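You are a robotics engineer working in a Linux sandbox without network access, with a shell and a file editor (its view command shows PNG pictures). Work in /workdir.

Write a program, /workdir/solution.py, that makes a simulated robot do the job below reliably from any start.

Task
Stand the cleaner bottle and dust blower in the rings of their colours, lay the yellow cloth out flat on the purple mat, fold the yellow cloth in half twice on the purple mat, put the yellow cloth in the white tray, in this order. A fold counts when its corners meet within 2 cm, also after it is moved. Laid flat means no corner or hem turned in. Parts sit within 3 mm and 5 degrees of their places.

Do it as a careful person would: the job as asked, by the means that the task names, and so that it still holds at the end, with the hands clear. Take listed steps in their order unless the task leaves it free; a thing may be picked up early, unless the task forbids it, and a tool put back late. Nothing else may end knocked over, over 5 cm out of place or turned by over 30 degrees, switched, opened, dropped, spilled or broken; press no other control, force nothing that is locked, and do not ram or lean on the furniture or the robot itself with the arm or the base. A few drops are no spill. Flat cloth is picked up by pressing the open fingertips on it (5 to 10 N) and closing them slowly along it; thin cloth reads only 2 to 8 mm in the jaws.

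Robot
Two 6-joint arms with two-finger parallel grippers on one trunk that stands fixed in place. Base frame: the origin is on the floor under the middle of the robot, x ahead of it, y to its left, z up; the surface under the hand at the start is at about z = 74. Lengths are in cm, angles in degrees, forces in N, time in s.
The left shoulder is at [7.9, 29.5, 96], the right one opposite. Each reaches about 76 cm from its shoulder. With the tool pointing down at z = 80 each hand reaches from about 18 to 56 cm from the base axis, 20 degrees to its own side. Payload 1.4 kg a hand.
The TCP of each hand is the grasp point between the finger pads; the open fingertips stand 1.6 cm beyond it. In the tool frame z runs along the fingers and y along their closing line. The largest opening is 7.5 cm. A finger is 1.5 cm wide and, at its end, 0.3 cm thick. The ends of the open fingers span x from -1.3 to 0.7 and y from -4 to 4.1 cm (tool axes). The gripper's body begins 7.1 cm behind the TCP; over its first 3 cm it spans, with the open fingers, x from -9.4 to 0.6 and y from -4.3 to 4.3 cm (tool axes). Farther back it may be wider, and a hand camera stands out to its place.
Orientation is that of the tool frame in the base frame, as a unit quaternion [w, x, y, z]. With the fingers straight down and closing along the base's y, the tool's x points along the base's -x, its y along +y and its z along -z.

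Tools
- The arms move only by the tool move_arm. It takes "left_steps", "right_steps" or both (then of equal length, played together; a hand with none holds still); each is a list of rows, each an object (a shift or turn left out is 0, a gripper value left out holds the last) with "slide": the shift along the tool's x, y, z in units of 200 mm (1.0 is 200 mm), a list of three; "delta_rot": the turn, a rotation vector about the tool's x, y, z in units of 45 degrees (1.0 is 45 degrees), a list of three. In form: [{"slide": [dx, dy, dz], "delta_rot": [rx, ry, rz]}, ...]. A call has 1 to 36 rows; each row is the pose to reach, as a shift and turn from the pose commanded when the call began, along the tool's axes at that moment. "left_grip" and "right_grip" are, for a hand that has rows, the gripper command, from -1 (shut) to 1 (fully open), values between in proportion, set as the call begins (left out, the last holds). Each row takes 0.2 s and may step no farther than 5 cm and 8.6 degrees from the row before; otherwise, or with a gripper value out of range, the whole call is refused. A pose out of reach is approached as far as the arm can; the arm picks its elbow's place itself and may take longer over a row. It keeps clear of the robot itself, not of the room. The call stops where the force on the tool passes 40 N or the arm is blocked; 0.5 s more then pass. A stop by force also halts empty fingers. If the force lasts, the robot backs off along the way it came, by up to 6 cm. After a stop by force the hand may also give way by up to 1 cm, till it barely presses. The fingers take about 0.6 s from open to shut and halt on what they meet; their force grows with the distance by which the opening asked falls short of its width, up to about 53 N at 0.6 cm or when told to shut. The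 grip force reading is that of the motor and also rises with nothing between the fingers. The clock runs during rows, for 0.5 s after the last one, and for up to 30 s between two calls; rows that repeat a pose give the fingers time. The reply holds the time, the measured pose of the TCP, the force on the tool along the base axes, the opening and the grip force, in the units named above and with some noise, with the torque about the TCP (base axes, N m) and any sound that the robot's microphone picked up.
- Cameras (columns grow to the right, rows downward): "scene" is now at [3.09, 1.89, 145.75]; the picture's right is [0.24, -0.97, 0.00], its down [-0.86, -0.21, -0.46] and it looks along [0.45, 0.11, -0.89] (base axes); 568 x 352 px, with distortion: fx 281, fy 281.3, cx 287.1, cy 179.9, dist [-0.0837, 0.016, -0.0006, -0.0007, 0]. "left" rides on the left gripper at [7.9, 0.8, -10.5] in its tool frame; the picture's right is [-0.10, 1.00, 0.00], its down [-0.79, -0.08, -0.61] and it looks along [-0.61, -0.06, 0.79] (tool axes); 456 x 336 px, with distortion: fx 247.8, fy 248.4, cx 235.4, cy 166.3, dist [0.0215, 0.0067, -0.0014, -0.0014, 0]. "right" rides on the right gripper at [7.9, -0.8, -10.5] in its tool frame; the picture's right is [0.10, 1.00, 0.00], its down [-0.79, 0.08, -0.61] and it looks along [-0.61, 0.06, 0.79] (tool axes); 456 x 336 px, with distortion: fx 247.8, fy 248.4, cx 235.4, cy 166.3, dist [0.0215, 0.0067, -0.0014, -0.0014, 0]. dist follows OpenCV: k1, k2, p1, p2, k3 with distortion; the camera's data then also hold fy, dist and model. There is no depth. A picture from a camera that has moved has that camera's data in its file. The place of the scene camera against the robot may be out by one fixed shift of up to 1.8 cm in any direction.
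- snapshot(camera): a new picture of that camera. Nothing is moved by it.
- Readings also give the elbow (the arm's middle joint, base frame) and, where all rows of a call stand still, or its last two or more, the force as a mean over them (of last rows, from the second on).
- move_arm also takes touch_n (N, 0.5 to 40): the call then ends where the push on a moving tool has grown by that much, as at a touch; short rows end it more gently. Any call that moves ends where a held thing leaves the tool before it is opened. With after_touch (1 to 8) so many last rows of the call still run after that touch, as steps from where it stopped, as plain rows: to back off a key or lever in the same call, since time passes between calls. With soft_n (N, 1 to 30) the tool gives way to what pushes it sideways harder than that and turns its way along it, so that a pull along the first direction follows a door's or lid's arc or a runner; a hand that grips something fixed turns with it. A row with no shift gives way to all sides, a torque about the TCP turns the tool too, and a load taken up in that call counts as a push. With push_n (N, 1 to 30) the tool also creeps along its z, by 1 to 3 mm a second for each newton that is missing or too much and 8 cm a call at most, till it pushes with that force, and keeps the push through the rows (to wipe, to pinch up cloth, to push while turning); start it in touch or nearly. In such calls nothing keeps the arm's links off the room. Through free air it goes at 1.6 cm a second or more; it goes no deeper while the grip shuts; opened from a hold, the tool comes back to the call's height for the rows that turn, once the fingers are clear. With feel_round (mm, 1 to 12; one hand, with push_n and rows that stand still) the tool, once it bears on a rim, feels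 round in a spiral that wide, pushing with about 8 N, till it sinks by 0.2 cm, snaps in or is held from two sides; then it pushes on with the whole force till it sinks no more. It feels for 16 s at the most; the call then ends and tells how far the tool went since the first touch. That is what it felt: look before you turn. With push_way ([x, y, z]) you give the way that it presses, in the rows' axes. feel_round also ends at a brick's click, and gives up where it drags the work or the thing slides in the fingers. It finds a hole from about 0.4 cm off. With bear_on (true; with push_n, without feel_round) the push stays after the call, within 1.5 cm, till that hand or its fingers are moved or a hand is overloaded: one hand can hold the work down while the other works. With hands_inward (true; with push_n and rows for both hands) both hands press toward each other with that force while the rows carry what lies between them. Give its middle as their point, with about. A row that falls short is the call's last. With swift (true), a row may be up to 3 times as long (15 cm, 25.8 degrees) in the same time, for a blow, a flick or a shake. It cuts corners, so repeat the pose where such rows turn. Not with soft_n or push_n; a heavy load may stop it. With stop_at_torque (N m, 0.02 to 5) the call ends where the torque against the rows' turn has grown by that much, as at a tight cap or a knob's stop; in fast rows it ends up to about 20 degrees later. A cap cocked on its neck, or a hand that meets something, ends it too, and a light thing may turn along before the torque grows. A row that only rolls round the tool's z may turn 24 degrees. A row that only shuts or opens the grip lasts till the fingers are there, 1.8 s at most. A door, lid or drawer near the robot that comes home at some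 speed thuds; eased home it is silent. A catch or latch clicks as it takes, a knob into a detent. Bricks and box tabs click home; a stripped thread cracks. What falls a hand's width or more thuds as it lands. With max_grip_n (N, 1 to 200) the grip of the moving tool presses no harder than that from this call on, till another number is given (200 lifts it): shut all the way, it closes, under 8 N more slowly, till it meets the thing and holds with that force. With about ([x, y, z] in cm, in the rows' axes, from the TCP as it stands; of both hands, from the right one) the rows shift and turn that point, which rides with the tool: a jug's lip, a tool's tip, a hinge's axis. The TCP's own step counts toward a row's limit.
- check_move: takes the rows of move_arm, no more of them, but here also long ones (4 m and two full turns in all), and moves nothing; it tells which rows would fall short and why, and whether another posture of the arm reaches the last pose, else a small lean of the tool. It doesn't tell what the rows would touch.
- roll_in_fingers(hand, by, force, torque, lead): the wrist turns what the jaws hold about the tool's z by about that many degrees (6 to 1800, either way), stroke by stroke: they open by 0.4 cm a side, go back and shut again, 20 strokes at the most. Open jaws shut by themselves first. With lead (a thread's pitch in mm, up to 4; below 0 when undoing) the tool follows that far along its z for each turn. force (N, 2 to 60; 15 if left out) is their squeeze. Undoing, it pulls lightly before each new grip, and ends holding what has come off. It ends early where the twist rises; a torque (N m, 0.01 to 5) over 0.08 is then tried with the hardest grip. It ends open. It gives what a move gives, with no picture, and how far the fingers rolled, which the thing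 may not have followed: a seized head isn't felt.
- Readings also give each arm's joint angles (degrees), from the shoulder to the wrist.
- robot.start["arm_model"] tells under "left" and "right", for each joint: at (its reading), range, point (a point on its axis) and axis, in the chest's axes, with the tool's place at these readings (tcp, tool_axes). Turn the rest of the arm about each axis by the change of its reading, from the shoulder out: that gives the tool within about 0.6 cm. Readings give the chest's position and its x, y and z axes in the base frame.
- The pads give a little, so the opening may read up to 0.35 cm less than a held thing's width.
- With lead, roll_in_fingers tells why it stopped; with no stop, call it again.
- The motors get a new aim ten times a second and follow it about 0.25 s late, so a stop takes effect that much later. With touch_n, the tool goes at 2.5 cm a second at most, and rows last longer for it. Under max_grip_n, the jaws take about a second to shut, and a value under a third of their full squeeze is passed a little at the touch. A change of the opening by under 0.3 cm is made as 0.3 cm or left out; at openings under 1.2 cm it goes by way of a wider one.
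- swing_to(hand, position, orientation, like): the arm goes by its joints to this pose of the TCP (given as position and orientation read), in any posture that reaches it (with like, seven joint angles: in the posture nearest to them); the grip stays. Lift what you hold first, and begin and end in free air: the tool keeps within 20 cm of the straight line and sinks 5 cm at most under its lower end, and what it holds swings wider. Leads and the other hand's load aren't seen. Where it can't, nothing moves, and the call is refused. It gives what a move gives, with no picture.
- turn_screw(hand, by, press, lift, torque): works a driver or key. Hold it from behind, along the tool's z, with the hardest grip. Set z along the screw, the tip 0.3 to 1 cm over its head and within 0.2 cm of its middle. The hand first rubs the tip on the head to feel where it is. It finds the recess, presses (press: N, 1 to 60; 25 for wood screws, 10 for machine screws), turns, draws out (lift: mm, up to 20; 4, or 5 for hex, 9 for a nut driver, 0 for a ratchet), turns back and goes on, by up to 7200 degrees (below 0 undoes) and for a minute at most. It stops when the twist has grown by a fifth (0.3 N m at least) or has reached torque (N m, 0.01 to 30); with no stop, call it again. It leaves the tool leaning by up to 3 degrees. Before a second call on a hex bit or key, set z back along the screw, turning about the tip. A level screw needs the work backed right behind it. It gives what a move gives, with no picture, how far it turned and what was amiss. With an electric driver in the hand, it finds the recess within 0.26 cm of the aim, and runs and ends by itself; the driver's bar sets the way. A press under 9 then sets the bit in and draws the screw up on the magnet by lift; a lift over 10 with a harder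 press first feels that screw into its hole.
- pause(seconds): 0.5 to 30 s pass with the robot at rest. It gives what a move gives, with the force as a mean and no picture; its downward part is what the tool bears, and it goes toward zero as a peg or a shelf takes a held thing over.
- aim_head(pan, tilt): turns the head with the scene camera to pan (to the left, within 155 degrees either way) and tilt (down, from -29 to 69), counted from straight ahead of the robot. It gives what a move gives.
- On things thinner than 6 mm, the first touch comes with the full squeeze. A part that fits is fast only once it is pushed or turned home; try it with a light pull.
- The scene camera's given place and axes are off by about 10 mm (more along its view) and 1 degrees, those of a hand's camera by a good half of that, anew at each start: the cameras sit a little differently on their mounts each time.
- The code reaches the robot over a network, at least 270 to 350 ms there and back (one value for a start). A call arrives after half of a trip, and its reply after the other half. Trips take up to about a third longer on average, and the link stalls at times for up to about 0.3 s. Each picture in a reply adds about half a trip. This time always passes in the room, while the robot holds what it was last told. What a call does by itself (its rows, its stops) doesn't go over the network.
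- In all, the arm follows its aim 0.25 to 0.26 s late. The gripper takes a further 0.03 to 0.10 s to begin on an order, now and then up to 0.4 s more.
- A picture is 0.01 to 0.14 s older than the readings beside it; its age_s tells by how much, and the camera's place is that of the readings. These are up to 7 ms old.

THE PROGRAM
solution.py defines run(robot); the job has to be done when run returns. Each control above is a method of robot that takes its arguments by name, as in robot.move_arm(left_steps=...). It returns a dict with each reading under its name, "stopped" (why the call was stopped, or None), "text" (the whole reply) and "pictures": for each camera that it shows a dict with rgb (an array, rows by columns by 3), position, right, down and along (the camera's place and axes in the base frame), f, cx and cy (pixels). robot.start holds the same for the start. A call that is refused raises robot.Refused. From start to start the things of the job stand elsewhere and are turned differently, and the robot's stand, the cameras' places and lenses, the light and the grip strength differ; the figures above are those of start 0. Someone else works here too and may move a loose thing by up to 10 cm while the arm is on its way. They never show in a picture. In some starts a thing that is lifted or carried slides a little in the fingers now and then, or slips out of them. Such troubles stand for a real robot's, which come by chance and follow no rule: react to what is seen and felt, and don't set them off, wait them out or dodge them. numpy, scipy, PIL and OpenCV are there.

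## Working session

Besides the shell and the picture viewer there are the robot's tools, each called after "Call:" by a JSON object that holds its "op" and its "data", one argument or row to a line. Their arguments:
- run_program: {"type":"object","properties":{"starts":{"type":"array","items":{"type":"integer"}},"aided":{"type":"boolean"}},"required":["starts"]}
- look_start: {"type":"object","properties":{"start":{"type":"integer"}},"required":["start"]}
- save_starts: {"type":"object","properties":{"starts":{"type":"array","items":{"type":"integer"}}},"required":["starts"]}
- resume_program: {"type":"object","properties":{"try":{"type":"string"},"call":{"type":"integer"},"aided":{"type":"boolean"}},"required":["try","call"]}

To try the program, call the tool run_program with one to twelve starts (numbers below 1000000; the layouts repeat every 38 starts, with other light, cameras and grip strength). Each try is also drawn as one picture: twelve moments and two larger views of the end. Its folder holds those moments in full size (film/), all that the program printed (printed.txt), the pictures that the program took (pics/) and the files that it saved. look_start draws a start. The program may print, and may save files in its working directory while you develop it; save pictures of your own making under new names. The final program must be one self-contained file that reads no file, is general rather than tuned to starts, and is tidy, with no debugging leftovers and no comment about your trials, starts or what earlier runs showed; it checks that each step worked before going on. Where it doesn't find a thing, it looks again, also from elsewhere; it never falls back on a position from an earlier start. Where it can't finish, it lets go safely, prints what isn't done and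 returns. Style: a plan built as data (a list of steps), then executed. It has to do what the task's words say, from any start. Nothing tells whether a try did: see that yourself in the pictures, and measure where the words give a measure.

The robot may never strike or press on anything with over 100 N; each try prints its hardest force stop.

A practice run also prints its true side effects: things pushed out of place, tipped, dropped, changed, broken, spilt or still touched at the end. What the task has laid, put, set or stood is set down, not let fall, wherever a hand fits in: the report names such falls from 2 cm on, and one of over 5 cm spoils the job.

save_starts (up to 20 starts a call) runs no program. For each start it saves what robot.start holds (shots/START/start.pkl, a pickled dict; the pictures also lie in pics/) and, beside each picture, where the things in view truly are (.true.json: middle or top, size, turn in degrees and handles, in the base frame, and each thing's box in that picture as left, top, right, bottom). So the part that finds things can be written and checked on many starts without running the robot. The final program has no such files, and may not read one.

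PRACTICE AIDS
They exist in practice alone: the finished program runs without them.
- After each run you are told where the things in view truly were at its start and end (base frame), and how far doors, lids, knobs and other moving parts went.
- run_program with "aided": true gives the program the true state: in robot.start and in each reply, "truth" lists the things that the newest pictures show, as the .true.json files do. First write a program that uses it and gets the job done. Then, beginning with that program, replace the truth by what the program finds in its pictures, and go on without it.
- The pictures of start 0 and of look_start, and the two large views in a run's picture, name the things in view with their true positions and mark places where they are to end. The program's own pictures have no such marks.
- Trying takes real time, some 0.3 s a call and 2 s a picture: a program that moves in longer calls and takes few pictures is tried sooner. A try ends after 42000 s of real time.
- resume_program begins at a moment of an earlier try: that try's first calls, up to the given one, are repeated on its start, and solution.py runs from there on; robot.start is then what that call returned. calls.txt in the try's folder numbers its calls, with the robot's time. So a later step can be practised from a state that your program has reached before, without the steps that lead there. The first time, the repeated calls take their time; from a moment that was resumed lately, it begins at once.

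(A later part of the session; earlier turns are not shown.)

```bash
cd /workdir && cat src/80_cloth.py
```

```text
# ---------------------------------------------------------------- handling the cloth

SIGN = {"left": 1, "right": -1}
PINCH = 4.0             # the opening from which the cloth is pinched up
EDGE_DEPTH = 1.45       # from an edge to the middle of a pinch that has one finger beyond it
HEM_DEPTH = 3.7         # from a hem to the middle of a pinch that has both fingers on the cloth
TIP_DEPTH = 2.8         # from a tip to the middle of a pinch that has both fingers on the cloth
INSET = 5.3             # along a hem, from its end to a pinch, so that the corner gets no crease
EMPTY = 0.08            # the opening under which the jaws hold nothing


class Draper:
    """Pinches up the cloth, carries it over the mat and lets go of it."""

    def __init__(self, worker):
        self.worker = worker
        self.rig, self.survey, self.arms = worker.rig, worker.survey, worker.arms
        self.held = set()

    def survey_bench(self):
        """Looks at the cloth and chooses the line along which it is laid: before the robot, on the mat, clear of the tray."""
        view = self.worker.overview()
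        self.worker.locate_tray(view)
        x, y = self.survey.to_mat(np.mean([arm.linkage.base for arm in self.arms.values()], 0))
        tray = self.survey.to_mat(self.worker.tray[0])[1] - TRAY[1] / 2
        middle = min(np.clip(y, -4.5, 2), tray - SIDE / 2 - 2)
        self.origin = np.array([x - 6, middle])
        self.near, self.wall, self.tray_side = -MAT[0] / 2 - self.origin[0], -52 - middle, tray - middle
        return Sheet(view, self.survey)

    def spot(self, ahead, aside):
        return self.survey.from_mat(self.origin + [ahead, aside])

    def on_bench(self, point):
        return self.survey.to_mat(point) - self.origin

    def on_mat(self, points):
        return bool(np.all(np.abs(self.survey.to_mat(points)) < MAT / 2))

    def above(self, point, height, axes):
        """Fingertips at a height over a point."""
        return at(point, self.worker.table + height), axes

    def tips(self, hand, ahead, aside, height, yaw, tilt=0.0):
        """Fingertips over a spot of the bench, tilted toward the robot; the yaw counts from its forward way, as far as the wrist turns."""
        spot = self.spot(ahead, aside)
        way = self.arms[hand].bearing_to(spot)
        axes = facing(way + np.clip(wrap(self.survey.mat_yaw + yaw - way), -105, 105), 8)
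        return self.above(spot, height, turn(at(heading(self.survey.mat_yaw + 90), 0) * tilt) @ axes)

    def touching(self, point, axes, height):
        """The tool's pose that has the fingertips at a height over a point."""
        return at(point, self.worker.table + height) - TIP * axes[:, 2], axes

    def place_of(self, hand):
        return self.worker.tips(hand)[0][:2]

    def fingertips(self, hand):
        position, axes = self.arms[hand].pose
        return position + TIP * axes[:, 2]

    def height(self, hand):
        return self.fingertips(hand)[2] - self.worker.table

    def sheet(self, camera="scene", height=0.2):
        return Sheet(self.survey.look(camera), self.survey, height)

    def postures(self, hand, point, ridge, lean=8, twists=(0, 15, -15, 30, -30), both_ways=True):
        """Ways to pinch at a point so that the pinched ridge runs along a way, the best first: merit and the tool's axes."""
        options = []
        for yaw in (0, 180)[:1 + both_ways]:
            for twist in twists:
                for tilt in {lean, -20, -8, 0, 16, 24, 31, 38, 44}:
                    axes = facing(bearing(ridge) + yaw + twist, tilt)
                    margin = self.worker.margin(hand, [self.touching(point, axes, height) for height in (0, 7)])
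                    options.append((min(margin, 1.5) - 0.03 * abs(twist) - 0.01 * abs(tilt - lean) - 0.001 * yaw, axes))
        return sorted(options, key=lambda option: -option[0])

    def pair_postures(self, points, ridges, **wishes):
        """Merit and axes of the best way for both hands to pinch at once."""
        options = [[(merit, axes, self.arms[hand].balls(self.touching(points[hand], axes, 0)))
                    for merit, axes in self.postures(hand, points[hand], ridges[hand], **wishes)[:14]] for hand in HANDS]
        pairs = [((a[0], b[0], min(room_between(a[2], b[2]) - ARMS_APART, 1.5)), a[1], b[1]) for a in options[0] for b in options[1]]
        merits, *axes = max(pairs, key=lambda pair: 2 * min(pair[0]) + sum(pair[0]))
        return min(merits), dict(zip(HANDS, axes))

    def hover(self, points, axes, height=6.0, opening=PINCH):
        """Brings the fingers over their points."""
        ways = {hand: self.worker.route(hand, self.touching(point, axes[hand], height)) for hand, point in points.items()}
        if not self.rig.move(ways, opening=opening, hold=1, max_grip_n=200):
            raise Setback("the hands do not get at the yellow cloth")

    def bear_down(self, hands, force, shifts=None, **options):
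        """Keeps the fingertips pressed on the table, at rest or while they slide."""
        down = unit(np.mean([self.arms[hand].told[1].T @ -UP for hand in hands], 0))
        self.rig.move({hand: shifted(self.arms[hand].goal, at(shifts[hand], 0) if shifts else 0) for hand in hands},
                      step=0.8, push_n=force, push_way=down.tolist(), **options)

    def settle(self, hands, force):
        """Lowers the fingertips till they bear on what is under them."""
        for _ in range(4):
            before = {hand: self.height(hand) for hand in hands}
            self.bear_down(hands, force, hold=3)
            if all(before[hand] - self.height(hand) < 0.3 for hand in hands):
                return

    def press(self, points, axes, force, stack=0.0):
        """Sets the fingertips down on the cloth."""
        for height, step in ((2.4, 2), (0.7, 0.8)):
            self.rig.move({hand: self.touching(points[hand], axes[hand], stack + height) for hand in points}, step=step, exact=True)
        self.settle(points, force)

    def slide(self, shifts, force=4):
        """Slides the pressed fingertips, and the top layer of the cloth with them; friction makes the arms trail their command."""
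        goals = {hand: self.fingertips(hand)[:2] + shift for hand, shift in shifts.items()}
        ways, lag = {hand: unit(shift) for hand, shift in shifts.items()}, 0.6
        for _ in range(4):
            shifts = {hand: goal - self.fingertips(hand)[:2] for hand, goal in goals.items()}
            shifts = {hand: shift + lag * ways[hand] for hand, shift in shifts.items() if shift @ ways[hand] > 0.2}
            if not shifts:
                return
            self.bear_down(shifts, force, shifts, hold=1)
            lag = 0.1

    def pinch(self, points, axes, tries=2):
        """Presses the open fingertips on the cloth and closes them along it; where that leaves them empty, harder."""
        for force in (7, 10)[:tries]:
            self.press(points, axes, force)
            self.bear_down(points, force, hold=7, opening=0)
            self.held.update(points)
            if not self.worker.sweep({hand: [self.above(self.place_of(hand), 1.8, axes[hand])] for hand in points}, step=1):
                self.rig.grip(points, 0)
            points = {hand: points[hand] for hand in points if self.arms[hand].gap < EMPTY}
            if not points:
                return
            self.held.difference_update(points)
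            self.rig.grip(points, PINCH + 1)
        raise Setback("the fingers came up empty")

    def pinch_tip(self, hand, sheet, index):
        """Pinches a tip of the outline after a look at it from close by."""
        tip, inward, _ = sheet.corner(index)
        axes = self.postures(hand, tip + TIP_DEPTH * inward, inward)[0][1]
        self.hover({hand: tip + TIP_DEPTH * inward}, {hand: axes})
        sheet = self.sheet(hand)
        tip, inward, _ = sheet.corner(sheet.extreme(-inward, tip))
        self.pinch({hand: tip + TIP_DEPTH * inward}, {hand: axes})

    @staticmethod
    def hem_grips(corners, hems):
        """Where the hands pinch a hem that runs anticlockwise from the left one's corner, and the ways along it."""
        ridges = {"left": hems["left"][0], "right": hems["right"][1]}
        return {hand: corners[hand] + INSET * ridges[hand] + SIGN[hand] * HEM_DEPTH * left_of(ridges[hand]) for hand in HANDS}, ridges

    def carry(self, ways, **options):
        if not self.worker.sweep(ways, **options) or any(self.arms[hand].gap < EMPTY for hand in self.held):
            raise Setback("the yellow cloth did not come along")

    def rise(self, hands, height=8.0):
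        self.held.difference_update(hands)
        self.worker.sweep({hand: [shifted(self.worker.tips(hand), up * UP) for up in (1.5, height)] for hand in hands})

    def lower(self, hands, height):
        self.worker.sweep({hand: [self.above(self.place_of(hand), height, self.worker.tips(hand)[1])] for hand in hands},
                          step=0.6, exact=True)

    def release(self, *hands):
        """Sets the fingertips on the table and opens them there, which spreads the pinched ridge."""
        self.lower(hands, -0.2)
        self.rig.grip(hands, PINCH)
        self.rise(hands)

    def put_down(self):
        """Lays down whatever the hands still hold, and gets them clear of it."""
        holding = [hand for hand in HANDS if hand in self.held and self.arms[hand].gap >= EMPTY]
        for hand in HANDS:
            if hand not in holding and length(self.arms[hand].pose[0] - self.worker.parked(hand)[0]) > 2:
                self.rig.grip([hand], PINCH)
                self.rise([hand], max(2, 10 - self.height(hand)))
                self.worker.park(hand)
        if holding:
            middle = self.on_bench(np.mean([self.place_of(hand) for hand in holding], 0))
            shift = self.spot(*np.clip(middle, (32, self.wall + 28), (52, self.tray_side - 18))) - self.spot(*middle)
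            self.worker.sweep({hand: [self.above(self.place_of(hand) + shift, height, self.worker.tips(hand)[1])
                                      for height in (max(self.height(hand), 7), 2)] for hand in holding})
            self.release(*holding)
        self.held.clear()

    def apart(self):
        return length(self.place_of("left") - self.place_of("right"))

    def carry_pair(self, stations, **options):
        """Carries the cloth between both hands; a station gives ahead, aside, height, their distance, their yaw inward and maybe a tilt."""
        self.carry({hand: [self.tips(hand, ahead, aside + sign * span / 2, height, -sign * yaw, *tilt)
                           for ahead, aside, height, span, yaw, *tilt in stations] for hand, sign in SIGN.items()}, **options)

    def middle(self):
        return self.on_bench((self.place_of("left") + self.place_of("right")) / 2)


class Spreader(Draper):
    """Lays the cloth out flat."""

    def trail(self):
        """Lets the cloth hang from the right hand and trails it over the bench; a corner ends farthest from the hand."""
        start = np.array([38.0, min(self.tray_side - 11, 17)])
        way = heading(-math.degrees(math.asin(min((start[1] - self.wall - 11) / 54, 1))))
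        start[0] -= 14 * way[0]
        lifted = (self.on_bench(self.place_of("right")) + start) / 2
        self.carry({"right": [self.tips("right", *lifted, 36, 30), self.tips("right", *start, 52, 60)]}, step=2.8, hold=4)
        self.carry({"right": [self.tips("right", *(start + far * way), height, yaw)
                              for far, height, yaw in ((1, 47, 60), (38, 8, 50), (54, 3, 45))]})

    def fetch(self, sheet, index):
        """Lifts the cloth with the left hand and lays it where the right one gets at it."""
        self.pinch_tip("left", sheet, index)
        here = self.on_bench(self.place_of("left"))
        self.carry({"left": [self.tips("left", *here, 20, -20), self.tips("left", 34, min(here[1], 12), 46, -30),
                             self.tips("left", 34, 6, 30, -30), self.tips("left", 36, -10, 3, -40)]})
        self.release("left")

    def reachable_tips(self, hand, sheet):
        return [index for index in sheet.tips() if self.postures(hand, *sheet.corner(index)[:2])[0][0] > 0.6]

    def lay_forward(self, span):
        """Hangs the cloth up near the robot and lays it down away from it: its free hem ends near and clean."""
        near, aside = max(self.near + 2, 25), min(self.tray_side - 12 - span / 2, 0)
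        half_way = (self.middle() + [near + 6, aside]) / 2
        self.carry_pair([(*half_way, 18, min(span, self.apart()) - 1, 45), (near + 3, aside, 39, span - 0.5, 45),
                         (near, aside, 37, span, 45)], hold=4)
        self.carry_pair([(near, aside, 34, span, 45), (near + 27, aside, 7, span, 30), (62, aside, 2, span, 10),
                         (63, aside, 1.5, span - 0.6, 10)])
        self.release(*HANDS)

    def lay_backward(self, span):
        """Hangs the cloth up far from the robot, lays it down toward it with the held hem tilted ahead, and strokes that out."""
        end = max(self.near + 11, 35.5)
        half_way = (self.middle() + [58, 0]) / 2
        self.carry_pair([(*half_way, 20, span - 0.3, 90), (60, 0, 37, span, 90), (68, 0, 37, span, 90)], hold=4)
        self.carry_pair([(67, 0, 32, span, 90), (end + 7, 0, 7, span, 90, 30), (end, 0, 3.5, span, 90, 30)])
        self.carry_pair([(end + 1, 0, 1, span - 0.3, 90, 30), (end + 1.3, 0, 0.6, span - 0.3, 90)], step=0.8, exact=True)
        self.bear_down(HANDS, 5, hold=3)
        self.bear_down(HANDS, 5, hold=5, opening=PINCH + 0.6)
        self.slide({hand: self.spot(-4.5, 0.6 * sign) - self.spot(0, 0) for hand, sign in SIGN.items()})
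        self.rise(HANDS)

    def open_out(self, sheet, attempt):
        """Gets a corner of the heap into the right hand, a shoulder into the left one, and lays the cloth down by them."""
        tips = self.reachable_tips("right", sheet)
        if not tips:
            tips = self.reachable_tips("left", sheet)
            if not tips:
                raise Setback("no hand gets at the yellow cloth")
            return self.fetch(sheet, tips[attempt % len(tips)])
        index = tips[attempt % len(tips)]
        for last in (False, True):
            self.pinch_tip("right", sheet, index)
            self.trail()
            sheet, held = self.sheet(), self.place_of("right")
            distances = length(sheet.points - held)
            index = distances.argmax()
            if last or distances[index] > DIAGONAL - 9:
                break
            self.release("right")
        options = []
        for side in (1, -1):
            way = side * left_of(unit(sheet.points[index] - held))
            shoulder = sheet.points[np.where((distances > 25) & (distances < SIDE), sheet.points @ way, -np.inf).argmax()]
            along = unit(held - shoulder)
            point = shoulder - 2.4 * way + 1.5 * along
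            merit, axes = self.postures("left", point, along)[0]
            options.append((min((shoulder - held) @ way, 10) + 3 * merit, point, axes))
        _, point, axes = max(options, key=lambda option: option[0])
        self.hover({"left": point}, {"left": axes})
        self.pinch({"left": point}, {"left": axes})
        self.lay_forward(self.apart())

    def hems_of(self, sheet):
        """Stretches of the outline that may be whole hems, the cleanest first: their flaw and the indices of their ends."""
        tips, found = sheet.tips(), []
        for first in tips:
            for last in tips:
                span = length(sheet.points[first] - sheet.points[last])
                if 24 < span < SIDE + 2 and sheet.bulge(first, last) < 6:
                    angles = sum(max(abs(sheet.corner(index)[2] - 95) - 15, 0) for index in (first, last))
                    found.append((max(SIDE - 2 - span, 0) + max(sheet.bulge(first, last) - 1.6, 0) + angles / 10, first, last))
        return sorted(found)

    def lay_by_clean_hem(self, sheet):
        """Lays the cloth down by a clean hem, if there is one that the hands get at."""
        for flaw, *ends in self.hems_of(sheet):
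            corners = dict(zip(HANDS, sheet.points[ends]))
            hems = {hand: sheet.hems(index, 8) for hand, index in zip(HANDS, ends)}
            if flaw >= 1:
                break
            points, ridges = self.hem_grips(corners, hems)
            merit, axes = self.pair_postures(points, ridges, twists=(0, 12, -12), both_ways=False)
            if merit > 0:
                self.hover(points, axes, 4)
                self.pinch(points, axes)
                self.lay_backward(min(self.apart() + 1.5, SIDE - 2 * INSET + 0.3))
                return True
        return False

    def lay_by_tips(self, sheet):
        """Lays the cloth down by the best two neighbouring tips that the hands get at."""
        options = []
        for flaw, *ends in self.hems_of(sheet)[:5]:
            ends.sort(key=lambda index: -self.on_bench(sheet.points[index])[1])
            tips, ridges, _ = (dict(zip(HANDS, values)) for values in zip(*map(sheet.corner, ends)))
            merit, axes = self.pair_postures({hand: tips[hand] + TIP_DEPTH * ridges[hand] for hand in HANDS}, ridges,
                                             twists=(0, 25, -25, 50, -50, 75, -75))
            if merit > -1:
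                options.append((flaw - 2 * merit, tips, ridges, axes))
        if not options:
            return False
        _, tips, ridges, axes = min(options, key=lambda option: option[0])
        points = {}
        for hand in HANDS:
            self.hover({hand: tips[hand] + TIP_DEPTH * ridges[hand]}, axes)
            close = self.sheet(hand)
            points[hand] = close.points[close.extreme(-ridges[hand], tips[hand])] + TIP_DEPTH * ridges[hand]
        self.pinch(points, axes)
        self.lay_forward(min(self.apart() + 1, SIDE - 1.4 * TIP_DEPTH))
        return True

    def is_flat(self, sheet):
        """Whether the cloth lies flat on the mat, where it can be folded."""
        quad = Quad(sheet, self.survey.mat_yaw)
        ahead, aside = self.on_bench(quad.middle)
        return (quad.measures(SIDE, SIDE, 1.1) and quad.ragged < 1.0 and quad.blunt < 1.3 and self.on_mat(quad.corners) and
                40 < ahead < 51 and abs(aside) < 4 and abs(wrap(bearing(quad.ahead) - self.survey.mat_yaw)) < 12)

    def spread(self):
        heaps = 0
        for _ in range(14):
            try:
                sheet = self.survey_bench()
                if self.is_flat(sheet):
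                    return
                if not (sheet.share > 0.6 and (self.lay_by_clean_hem(sheet) or self.lay_by_tips(sheet))):
                    heaps += 1
                    self.open_out(sheet, heaps - 1)
            except Setback:
                self.put_down()
        raise Trouble("the yellow cloth does not lie flat")
```

```bash
cd /workdir && cat src/85_fold.py src/90_plan.py
```

```text
HALF = SIDE / 2 - 0.3       # the width of a folded half
OVERHANG = 2.6              # how far the upper half of the first fold is laid beyond the lower one, to be drawn back


class Folder(Draper):
    """Folds the flat cloth twice and draws it into the tray."""

    def lying(self, depth, width, leeway, what):
        """The edges of the cloth, if it lies on the mat with these measures."""
        quad = Quad(self.survey_bench(), self.survey.mat_yaw)
        if not (quad.measures(depth, width, leeway) and quad.ragged < leeway + 0.3 and self.on_mat(quad.corners)):
            raise Setback(f"the yellow cloth does not lie {what} on the mat")
        return quad

    def match(self, quad):
        """Draws the overhanging upper half back, watching both ends of its hem, till the lower hem shows there."""
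        way = quad.ahead
        ends = {hand: quad.corners[k] - 3 * SIGN[hand] * quad.left for hand, k in (("left", 3), ("right", 0))}
        points = {hand: ends[hand] + 13.5 * way - 2 * sign * quad.left for hand, sign in SIGN.items()}
        axes = {hand: facing(bearing(-sign * quad.left), 8) for hand, sign in SIGN.items()}
        self.hover(points, axes, 3.5, opening=0)
        self.press(points, axes, 4, 0.3)
        trace, past = {hand: [] for hand in HANDS}, {}
        for _ in range(16):
            sheet = self.sheet(height=0.3)
            for hand in HANDS:
                trace[hand].append((self.fingertips(hand)[:2] @ way, sheet.edge_offset(ends[hand], way, 8)))
                drawn, followed = (trace[hand] - np.array(trace[hand][0])).T
                lag = drawn - followed
                past[hand] = lag[-1] - (np.median(lag[followed < followed[-1] - 0.4]) if followed[-1] > 0.6 else 0)
            dbg('   pull', *['%s %.2f %.2f past %.2f' % (h, *(trace[h][-1] - np.array(trace[h][0])), past[h]) for h in HANDS], gaps_text(1))
            if min(past.values()) > 0.5:
                break
            self.bear_down(HANDS, 4, {hand: 0.6 * way * (past[hand] <= 0.5) for hand in HANDS}, hold=1)
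        self.slide({hand: -past[hand] * way for hand in HANDS})
        self.rise(HANDS, 5)

    def fold_away(self):
        """Lifts the cloth by its middle line and lays it down away from the robot, its free hems trailing."""
        quad = self.lying(SIDE, SIDE, 1.6, "flat")
        points = {"left": quad.corners[2:].mean(0) - 1.5 * quad.left, "right": quad.corners[:2].mean(0) + 1.5 * quad.left}
        points = {hand: point + OVERHANG / 2 * quad.ahead for hand, point in points.items()}
        axes = {hand: facing(bearing(-sign * quad.left), 8) for hand, sign in SIGN.items()}
        self.hover(points, axes, 4)
        self.pinch(points, axes)
        span, (ahead, aside), end = self.apart(), self.middle(), 50
        self.carry_pair([(ahead, aside, 10, span, 90), ((ahead + end - 22) / 2, 0, 21.5, span + 0.2, 90),
                         (end - 24, 0, 21.5, span + 0.2, 90)], step=2, hold=2)
        self.carry_pair([(end - 22, 0, 17, span + 0.2, 90), (end - 9, 0, 5, span + 0.2, 90), (end - 1, 0, 2, span + 0.2, 90),
                         (end, 0, 1.5, span, 90)], step=1.6, hold=1)
        self.rig.grip(HANDS, 3)
        self.rise(HANDS)
        self.match(self.lying(HALF + OVERHANG / 2, SIDE, 3.5, "folded"))
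        self.lying(HALF, SIDE, 1.7, "folded")

    def fold_across(self):
        """Raises a ridge across the strip from its folded edge, lifts the strip by it and lays it down toward the tray."""
        quad = self.lying(HALF, SIDE, 1.7, "folded")
        spine, axes = quad.corners[1:3].mean(0), facing(bearing(quad.ahead), 8)
        inward = unit(quad.corners[[0, 3]].mean(0) - spine)
        self.hover({"left": spine + 1.2 * inward}, {"left": axes}, 4)
        self.pinch({"left": spine + 1.2 * inward}, {"left": axes})
        self.carry({"left": [self.above(spine + far * inward, height, axes) for far, height in ((1.2, 8), (1.2, 5))]}, step=1.5)
        self.rig.grip(["left"], 4.5)
        self.rise(["left"], 5)
        middle = spine + 8.2 * inward
        self.hover({"left": middle}, {"left": axes}, 9, opening=5)
        self.worker.sweep({"left": [self.above(middle, 1.6, axes)]}, step=1.5, exact=True)
        self.rig.grip(["left"], 0)
        self.held.add("left")
        end = middle + 7 * quad.left

        def station(short, height, roll):
            return self.above(end - short * quad.left, height, turn(at(quad.ahead, 0) * roll) @ axes)

        self.carry({"left": [station(7, 10, 0), station(13.5, 20, 0), station(22, 20, 0)]}, step=2, hold=2)
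        self.carry({"left": [station(20, 15.5, -12), station(9, 5, -35), station(1, 2, -35), station(0, 1.2, -35)]}, step=1.6, hold=1)
        self.rig.grip(["left"], 3)
        self.held.clear()
        self.worker.sweep({"left": [station(-4, 4, -35), station(-6, 10, 0)]})
        self.lying(HALF, HALF, 2.2, "folded twice")

    def in_compartment(self):
        """Whether the folded cloth lies in the tray's large compartment."""
        middle, yaw = self.worker.in_tray(CLOTH_SPOT), self.worker.tray[1]
        quad = Quad(Sheet(self.worker.overview(), self.survey, TRAY_FLOOR + 0.4), yaw)
        inside = np.abs((quad.corners - middle[:2]) @ turn([0, 0, yaw])[:2, :2]).max() < COMPARTMENT / 2 + 0.5
        return inside and quad.measures(HALF, HALF, 2.8)

    def pinch_left_edge(self, place, along, lean):
        """Pinches all layers of an edge that has the cloth on its right."""
        inward = -left_of(along)
        axes = self.postures("left", place + EDGE_DEPTH * inward, along, lean, twists=(0,), both_ways=False)[0][1]
        self.hover({"left": place + EDGE_DEPTH * inward}, {"left": axes})
        place = place + (EDGE_DEPTH - 0.15 + self.sheet("left", 0.3).edge_offset(place, inward, 2.5)) * inward
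        self.pinch({"left": place}, {"left": axes}, tries=1)
        return place, axes

    def draw_into_tray(self):
        """Draws the cloth by its last fold over the tray's rim, so that its layers stay together."""
        worker, quad = self.worker, self.lying(HALF, HALF, 2.2, "folded twice")
        place, axes = self.pinch_left_edge(quad.corners[2:].mean(0), quad.ahead, 10)
        way = [(worker.in_tray((CLOTH_SPOT[0], aside), height), facing(worker.tray[1], 10))
               for aside, height in ((-20, 6), (-15, 8), (-3, 8), (3, 5), (7.6, 2.6), (8.4, 1.8))]
        ahead = [tips for tips in way if (tips[0][:2] - place) @ quad.left > 3]
        self.carry({"left": [self.above(place + quad.left, 2, axes)] + ahead}, step=1.5, hold=1)
        self.rig.grip(["left"], 3)
        self.rise(["left"], 10)
        if not self.in_compartment():
            raise Setback("the yellow cloth does not lie folded in the tray")


# ---------------------------------------------------------------- the plan

# What is to be done, by whom and how, and how many steps to go back after a setback.
Step = collections.namedtuple("Step", "words hand act arguments back")
PLAN = [Step("stand the cleaner bottle in the blue ring", Stander, Stander.stand, (BOTTLE,), 0),
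        Step("stand the dust blower in the red ring", Stander, Stander.stand, (BLOWER,), 0),
        Step("lay the yellow cloth flat on the mat", Spreader, Spreader.spread, (), 0),
        Step("fold the yellow cloth in half", Folder, Folder.fold_away, (), 1),
        Step("fold the yellow cloth in half again", Folder, Folder.fold_across, (), 2),
        Step("put the yellow cloth in the tray", Folder, Folder.draw_into_tray, (), 3)]
SETBACKS = 4


def run(robot):
    worker = Worker(robot)
    crafts = {kind: kind(worker) for kind in (Stander, Spreader, Folder)}
    done, setbacks = 0, 0
    try:
        worker.calibrate()
        while done < len(PLAN):
            step = PLAN[done]
            try:
                getattr(crafts[step.hand], step.act.__name__)(*step.arguments)
                done += 1
            except Setback as setback:
                crafts[step.hand].put_down()
                setbacks += 1
                if setbacks > SETBACKS:
                    raise Trouble(setback)
                done -= step.back
    except (Trouble, robot.Refused) as trouble:
        print(f"Stopped: {trouble}. Not done: {'; '.join(step.words for step in PLAN[done:])}.")
    worker.park()
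```

```bash
cd /workdir && cat src/50_sheet.py src/60_job.py
```

```text
# ---------------------------------------------------------------- the cloth in a picture

SIDE = 35.4
DIAGONAL = SIDE * math.sqrt(2)


def own_fingers(view):
    """Mask of what a hand's own fingers and body hide from its camera."""
    mask = np.zeros(view.hue.shape, np.uint8)
    if view.name in HANDS:
        finger = np.array([(x, view.gap / 2 + y, z) for z, xs, ys in ((TIP, (-0.8, 0.7), (0, 0.4)), (-7, (-9.4, 0.7), (0, 2.4)))
                           for x in xs for y in ys])
        body = np.array([(x, y, z) for x in (-9.4, 0.7) for y in (-6.2, 6.2) for z in (-6.8, -9)])
        for part in (finger, finger * [1, -1, 1], body):
            pixels = view.project(view.hand_pose[0] + part @ view.hand_pose[1].T)
            cv2.fillConvexPoly(mask, cv2.convexHull(np.clip(pixels, -2000, 2000).astype(np.int32)), 1)
    return cv2.dilate(mask, np.ones((13, 13)))


class Sheet:
    """The outline of the cloth on the table, anticlockwise, as one picture shows it."""

    SPACING = 0.25

    def __init__(self, view, survey, height=0.2):
        pixels = np.argwhere(view.colour("yellow"))[:, ::-1]
        x, y = survey.to_mat(view.on_plane(pixels, survey.table)).T
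        mask = np.zeros(view.hue.shape, np.uint8)
        mask[pixels[:, 1], pixels[:, 0]] = (np.abs(x) < MAT[0] / 2 + 0.5) & (np.abs(y) < 53)
        patches = outlines(cv2.morphologyEx(mask, cv2.MORPH_OPEN, np.ones((3, 3))), 150)
        if not patches:
            raise Setback("the yellow cloth is not in sight")
        patches.sort(key=lambda outline: -cv2.contourArea(outline.astype(np.float32)))
        patches = [self.traced(view, pixels, survey.table + height) for pixels in patches]
        self.points, self.sure = patches[0][:, :2], patches[0][:, 2] > 0.99
        self.share = cv2.contourArea(self.points.astype(np.float32)) / SIDE ** 2
        self.borders = np.vstack([np.c_[rows[:, :2], -outward(rows[:, :2]), rows[:, 3]][rows[:, 2] > 0.99] for rows in patches])

    def traced(self, view, pixels, z):
        """Evenly spaced points of an outline, with whether each is a true edge and whether the mat lies beyond it."""
        normals = outward(pixels, 2)
        pixels = steepest(view.smooth @ np.float32([0.5, 0.5, -1]), pixels, -normals, 2)[0]
        sure = view.shows(pixels, 4) & (sample(own_fingers(view), pixels) == 0)
        rows = np.c_[view.on_plane(pixels, z)[:, :2].clip(-150, 150), sure, sample(view.colour("purple"), pixels + 4 * normals)]
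        if cv2.contourArea(rows[:, :2].astype(np.float32), True) < 0:
            rows = rows[::-1]
        along = np.cumsum(length(rows[:, :2] - np.roll(rows[:, :2], 1, 0)))
        return np.array([np.interp(np.arange(0, along[-1], self.SPACING), along, column, period=along[-1]) for column in rows.T]).T

    def extreme(self, way, near=None, within=5.0):
        """Index of the point that lies farthest along a way, of all or of those near a place."""
        reach = self.points @ way
        if near is None:
            return reach.argmax()
        close = (length(self.points - near) < within) & self.sure
        index = np.where(close, reach, -np.inf).argmax()
        if not close[np.arange(index - 2, index + 3) % len(close)].all():
            raise Setback("the yellow cloth is not where it was seen")
        return index

    def hems(self, index, span=4.0):
        """The directions in which the outline leaves one of its points."""
        steps = round(span / self.SPACING)
        return [unit(self.points[(index + way * steps) % len(self.points)] - self.points[index]) for way in (1, -1)]

    def corner(self, index):
        """A point of the outline, the way into the cloth from it and its inner angle."""
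        ahead, back = self.hems(index)
        angle = (bearing(back) - bearing(ahead)) % 360
        return self.points[index], heading(bearing(ahead) + angle / 2), angle

    def tips(self):
        """Indices of the points that stand out, the sharpest first."""
        found = []
        for index in sorted({self.extreme(heading(way)) for way in range(0, 360, 15)}, key=lambda k: max(self.corner(k)[2], 60)):
            if self.sure[index] and all(length(self.points[index] - self.points[known]) > 3 for known in found):
                found.append(index)
        return found

    def bulge(self, first, last):
        """How far the outline from one point on to another strays from their chord."""
        points = self.points[np.arange(first, first + (last - first) % len(self.points) + 1) % len(self.points)]
        return np.abs((points - points[0]) @ left_of(unit(points[-1] - points[0]))).max()

    def edge_offset(self, place, inward, reach, on_mat=False):
        """How far inward of a place the edge runs that has the cloth on that side."""
        across, along = ((self.borders[:, :2] - place) @ np.c_[inward, left_of(inward)]).T
        near = (np.abs(across) < reach) & (np.abs(along) < 1.6) & (self.borders[:, 2:4] @ inward > 0.8)
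        near &= self.borders[:, 4] >= 0.5 * on_mat
        if near.sum() < 4:
            raise Setback("the yellow cloth is not where it was seen")
        return np.median(across[near])

    def corner_near(self, place, hems, reach, on_mat=False):
        """The corner near a place from which the outline leaves along two hems, taken anticlockwise."""
        normals = np.array([left_of(hems[0]), -left_of(hems[1])])
        for far, within in ((2.5 + reach / 2, reach), (2.5, 1.2)):
            place = place + np.linalg.solve(normals, [self.edge_offset(place + far * hem, normal, within, on_mat)
                                                      for hem, normal in zip(hems, normals)])
        return place

    def foremost_corner(self, place, way, side):
        """The corner, near a place, of the layer that stands out farthest along a way."""
        along, aside = ((self.borders[:, :2] - place) @ np.c_[way, side]).T
        near = (np.abs(along) < 5) & (aside > -7) & (aside < 4)
        end, flank = near & (self.borders[:, 2:4] @ way < -0.8), near & (self.borders[:, 2:4] @ side < -0.6)
        if end.sum() >= 6:
            end &= along > np.percentile(along[end], 85) - 0.7
            end &= aside > aside[end].max() - 3.5
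            flank &= np.abs(along - np.median(along[end]) + 0.9) < 0.5
        if end.sum() < 6 or not flank.any():
            raise Setback("a corner of the yellow cloth is not where it should be")
        return place + np.median(along[end]) * way + np.median(aside[flank]) * side


class Quad:
    """The four straight edges that fit an outline best."""

    def __init__(self, sheet, yaw):
        box = cv2.boxPoints(cv2.minAreaRect(sheet.points.astype(np.float32)))
        yaw += wrap(bearing(box[1] - box[0]) - yaw, 90)
        tips = sheet.points[[sheet.extreme(heading(yaw + way)) for way in (-135, -45, 45, 135)]]
        normals, offsets = [], []
        for a, b in zip(tips, np.roll(tips, -1, 0)):
            along, across = ((sheet.points - a) @ np.c_[unit(b - a), left_of(unit(b - a))]).T
            points = np.vstack([a, b, sheet.points[(np.abs(across) < 2.5) & (along > 1) & (along < length(b - a) - 1)]])
            line = cv2.fitLine(points.astype(np.float32), cv2.DIST_L1, 0, 0.01, 0.01).ravel().astype(float)
            normals.append(left_of(line[:2]) * np.sign(line[:2] @ (b - a)))
            offsets.append(normals[-1] @ line[2:])
        normals, offsets = np.array(normals), np.array(offsets)
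        # Anticlockwise from the near right corner; the sides are the right, far, left and near one.
        self.corners = np.array([np.linalg.lstsq(normals[[k - 1, k]], offsets[[k - 1, k]], rcond=None)[0] for k in range(4)])
        self.sides = length(np.roll(self.corners, -1, 0) - self.corners)
        self.middle = self.corners.mean(0)
        self.left = unit(self.corners[2:].sum(0) - self.corners[:2].sum(0))
        self.ahead = -left_of(self.left)
        self.ragged = np.abs((sheet.points @ normals.T - offsets).min(1)).max()
        self.blunt = max(length(sheet.points - corner).min() for corner in self.corners)

    def hems(self, k):
        return unit(self.corners[[(k + 1) % 4, k - 1]] - self.corners[k])

    def measures(self, depth, width, leeway):
        """Whether its sides are as long as given."""
        return np.abs(self.sides - [depth, width, depth, width]).max() < leeway


# ---------------------------------------------------------------- the job

# Poses for the survey: distance from the arm's base, bearing from the mat's middle, height, turn, lean.
LOOKS = [(30, 0, 27, 0, 15), (33, -16, 22, 60, 10), (40, 0, 29, 35, 35), (41, 8, 21, 75, 5), (50, 0, 22, 0, 30),
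         (41, -8, 21, -75, 5), (40, 0, 29, -35, 35), (33, 16, 22, -60, 10), (26, 0, 21, 0, -8)]

PLATE = np.array([17.5, 42.0, 88.0])            # how far the robot's own plate reaches ahead, aside and up
ARMS_APART = 3.5                                # the robot keeps its arms this far from each other


def box_distance(beyond):
    """Distance from a box, given how far points lie beyond its faces."""
    return length(np.maximum(beyond, 0)) + np.minimum(beyond.max(-1), 0)


class Worker:
    """Moves and looks that every step of the job needs."""

    def __init__(self, robot):
        self.rig = Rig(robot)
        self.arms = self.rig.arms
        self.survey = Survey(self.rig)
        self.poses = {}         # where the bottle and the blower were last seen
        self.tray = None        # its middle and turn

    @property
    def table(self):
        return self.survey.table

    def parked(self, hand):
        way = self.survey.mat_yaw + (42 if hand == "left" else -12)
        return at(self.arms[hand].linkage.base + 17 * heading(way), self.table + 26), facing(way)

    def park(self, *hands):
        ways = {hand: self.route(hand, self.parked(hand)) for hand in hands or HANDS
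                if length(self.arms[hand].pose[0] - self.parked(hand)[0]) > 2}
        if ways:
            self.rig.move(ways, opening=JAWS)

    def in_tray(self, spot, height=TRAY_FLOOR):
        return at(self.tray[0] + turn([0, 0, self.tray[1]])[:2, :2] @ spot, self.table + height)

    def free_space(self, points, ignore):
        """Distance of each point from all on and round the table that a hand must not hit."""
        height = points[:, 2] - self.table
        x, y = self.survey.to_mat(points).T
        gaps = [MAT[0] / 2 - x, y + 52,
                box_distance(np.c_[points[:, 0], np.abs(points[:, 1]), points[:, 2]] - PLATE)]
        gaps += [box_distance(np.c_[length(points[:, :2] - arm.linkage.base) - 7, points[:, 2] - 104]) for arm in self.arms.values()]
        if self.tray:
            x, y = ((points[:, :2] - self.tray[0]) @ turn([0, 0, self.tray[1]])[:2, :2]).T
            rim = box_distance(np.abs(np.c_[x, y]) - TRAY / 2)
            walls = np.minimum(np.abs(rim), np.maximum(np.abs(x - 8.6), rim))
            gaps.append(box_distance(np.c_[walls - 0.3, height - TRAY_RIM - 0.8]))
        for thing, (base, frame) in self.poses.items():
            if thing is not ignore:
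                local = (points - base) @ frame
                gaps.append(box_distance(np.c_[length(local[:, :2]) - thing.radius, local[:, 2] - thing.height, -local[:, 2]]))
        return np.min(gaps, 0)

    def margin(self, hand, poses, ignore=None, load=None):
        """The least room, in cm, that the hand and the joints have at these poses; a load is a thing and its hold."""
        balls = [hand_balls()]
        if load:
            ignore, (base, frame) = load
            balls.append([(*(base + frame[:, 2] * level), ignore.radius) for level in np.arange(1.5, ignore.height - 1, 2.5)])
        balls = np.vstack(balls)
        points = np.vstack([position + balls[:, :3] @ axes.T for position, axes in poses])
        may_touch = np.tile(balls[:, 2] > -3, len(poses))
        gaps = np.minimum(self.free_space(points, ignore), points[:, 2] - self.table + 2.5 * may_touch)
        arm, neighbour = self.arms[hand], self.arms[other(hand)]
        beside = neighbour.balls(neighbour.goal)
        return min((gaps - np.tile(balls[:, 3], len(poses))).min(),
                   *(min(arm.slack(pose) / 4, room_between(arm.balls(pose), beside) - ARMS_APART) for pose in poses))

    def route(self, hand, goal, load=None):
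        """Way points to a pose: straight if that is clear, else over or round what stands in the way."""
        arm = self.arms[hand]
        start = arm.goal
        joints = [arm.linkage.inverse(*pose) for pose in (start, goal)]
        side = at(unit(left_of(goal[0][:2] - start[0][:2])), 0)
        enough = min(2.5, self.margin(hand, [start, goal], load=load) - 0.1)
        tried = []
        for rise, aside in [(None, 0), (0, 0), (4, 0), (0, 7), (0, -7), (8, 0), (0, 13), (0, -13), (12, 0), (6, 10), (6, -10)]:
            way = []
            for share in (0.12, 0.5, 0.88):
                position = between(start, goal, share)[0] + side * aside * math.sin(math.pi * share) ** 0.5
                if rise is not None:
                    position[2] = max(start[0][2], goal[0][2]) + rise
                way.append((position, arm.linkage.forward(joints[0] + (joints[1] - joints[0]) * share)[1]))
            way.append(goal)
            tried.append((self.margin(hand, [row[0] for row in in_steps([start], zip(way), 3, 20)], load=load), way))
            if tried[-1][0] >= enough:
                return way
        return max(tried, key=lambda entry: entry[0])[1]

    def travel(self, hand, goal, load=None, **options):
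        return self.rig.move({hand: self.route(hand, goal, load)}, **options)

    def tips(self, hand):
        """Where the fingertips of a hand were last sent, with the tool's axes."""
        position, axes = self.arms[hand].goal
        return position + TIP * axes[:, 2], axes

    def reaching(self, hand, tips):
        """The tool's pose for given fingertips, with the fingers pitched outward as far as the arm's reach demands."""
        arm = self.arms[hand]
        hinge = at(heading(arm.bearing_to(tips[0]) - 90), 0)
        tried = []
        for pitch in range(95):
            axes = turn(hinge * pitch) @ tips[1]
            pose = tips[0] - TIP * axes[:, 2], axes
            tried.append((arm.slack(pose), pose))
            if tried[-1][0] > 7:
                break
        return max(tried, key=lambda entry: entry[0])[1]

    def sweep(self, ways, step=2.2, **options):
        """Moves the fingertips of the hands through their way points at an even pace."""
        rows = in_steps([self.tips(hand) for hand in ways], zip(*ways.values()), step, 6)
        ways = {hand: [self.reaching(hand, tips) for tips in way] for hand, way in zip(ways, zip(*rows))}
        return self.rig.move(ways, step=4.5, **options)

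    def find_mat(self):
        view = self.survey.view("scene", self.rig.robot.start["pictures"]["scene"])
        for pan in (None, 0, -40, 40):
            if pan is not None:
                self.rig.call("aim_head", pan=pan, tilt=58)
                view = self.survey.look("scene")
            if self.survey.find_mat(view):
                return
        raise Trouble("the purple mat is not in sight")

    def calibrate(self):
        survey = self.survey
        self.find_mat()
        self.park()
        self.rig.call("aim_head", pan=bearing(survey.from_mat([0, 3])), tilt=60)
        view = survey.look("scene")
        survey.find_mat(view)
        survey.add(view)
        for hand, arm in self.arms.items():
            views = []
            for reach, swing, height, twist, lean in LOOKS:
                way = arm.bearing_to(survey.mat_middle) + swing
                pose = at(arm.linkage.base + reach * heading(way), self.table + height), facing(way + twist, lean)
                if arm.slack(pose) > 2:
                    self.rig.move({hand: pose}, hold=1)
                    views.append(survey.look(hand))
                    survey.add(views[-1])
            survey.add_fingers(views)
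            self.park(hand)
        if survey.solve() > 1.5:
            raise Trouble("the cameras do not agree on the mat's place")

    def overview(self):
        """A picture of the bench with both arms out of the way."""
        self.park()
        return self.survey.look("scene")

    def locate_tray(self, view):
        near = self.tray or (self.survey.from_mat([-14, 36]), self.survey.mat_yaw)
        score, middle, yaw = find_tray(view, self.table, *near)
        if score > 0.09:
            self.tray = middle, yaw
        return score > 0.09
```

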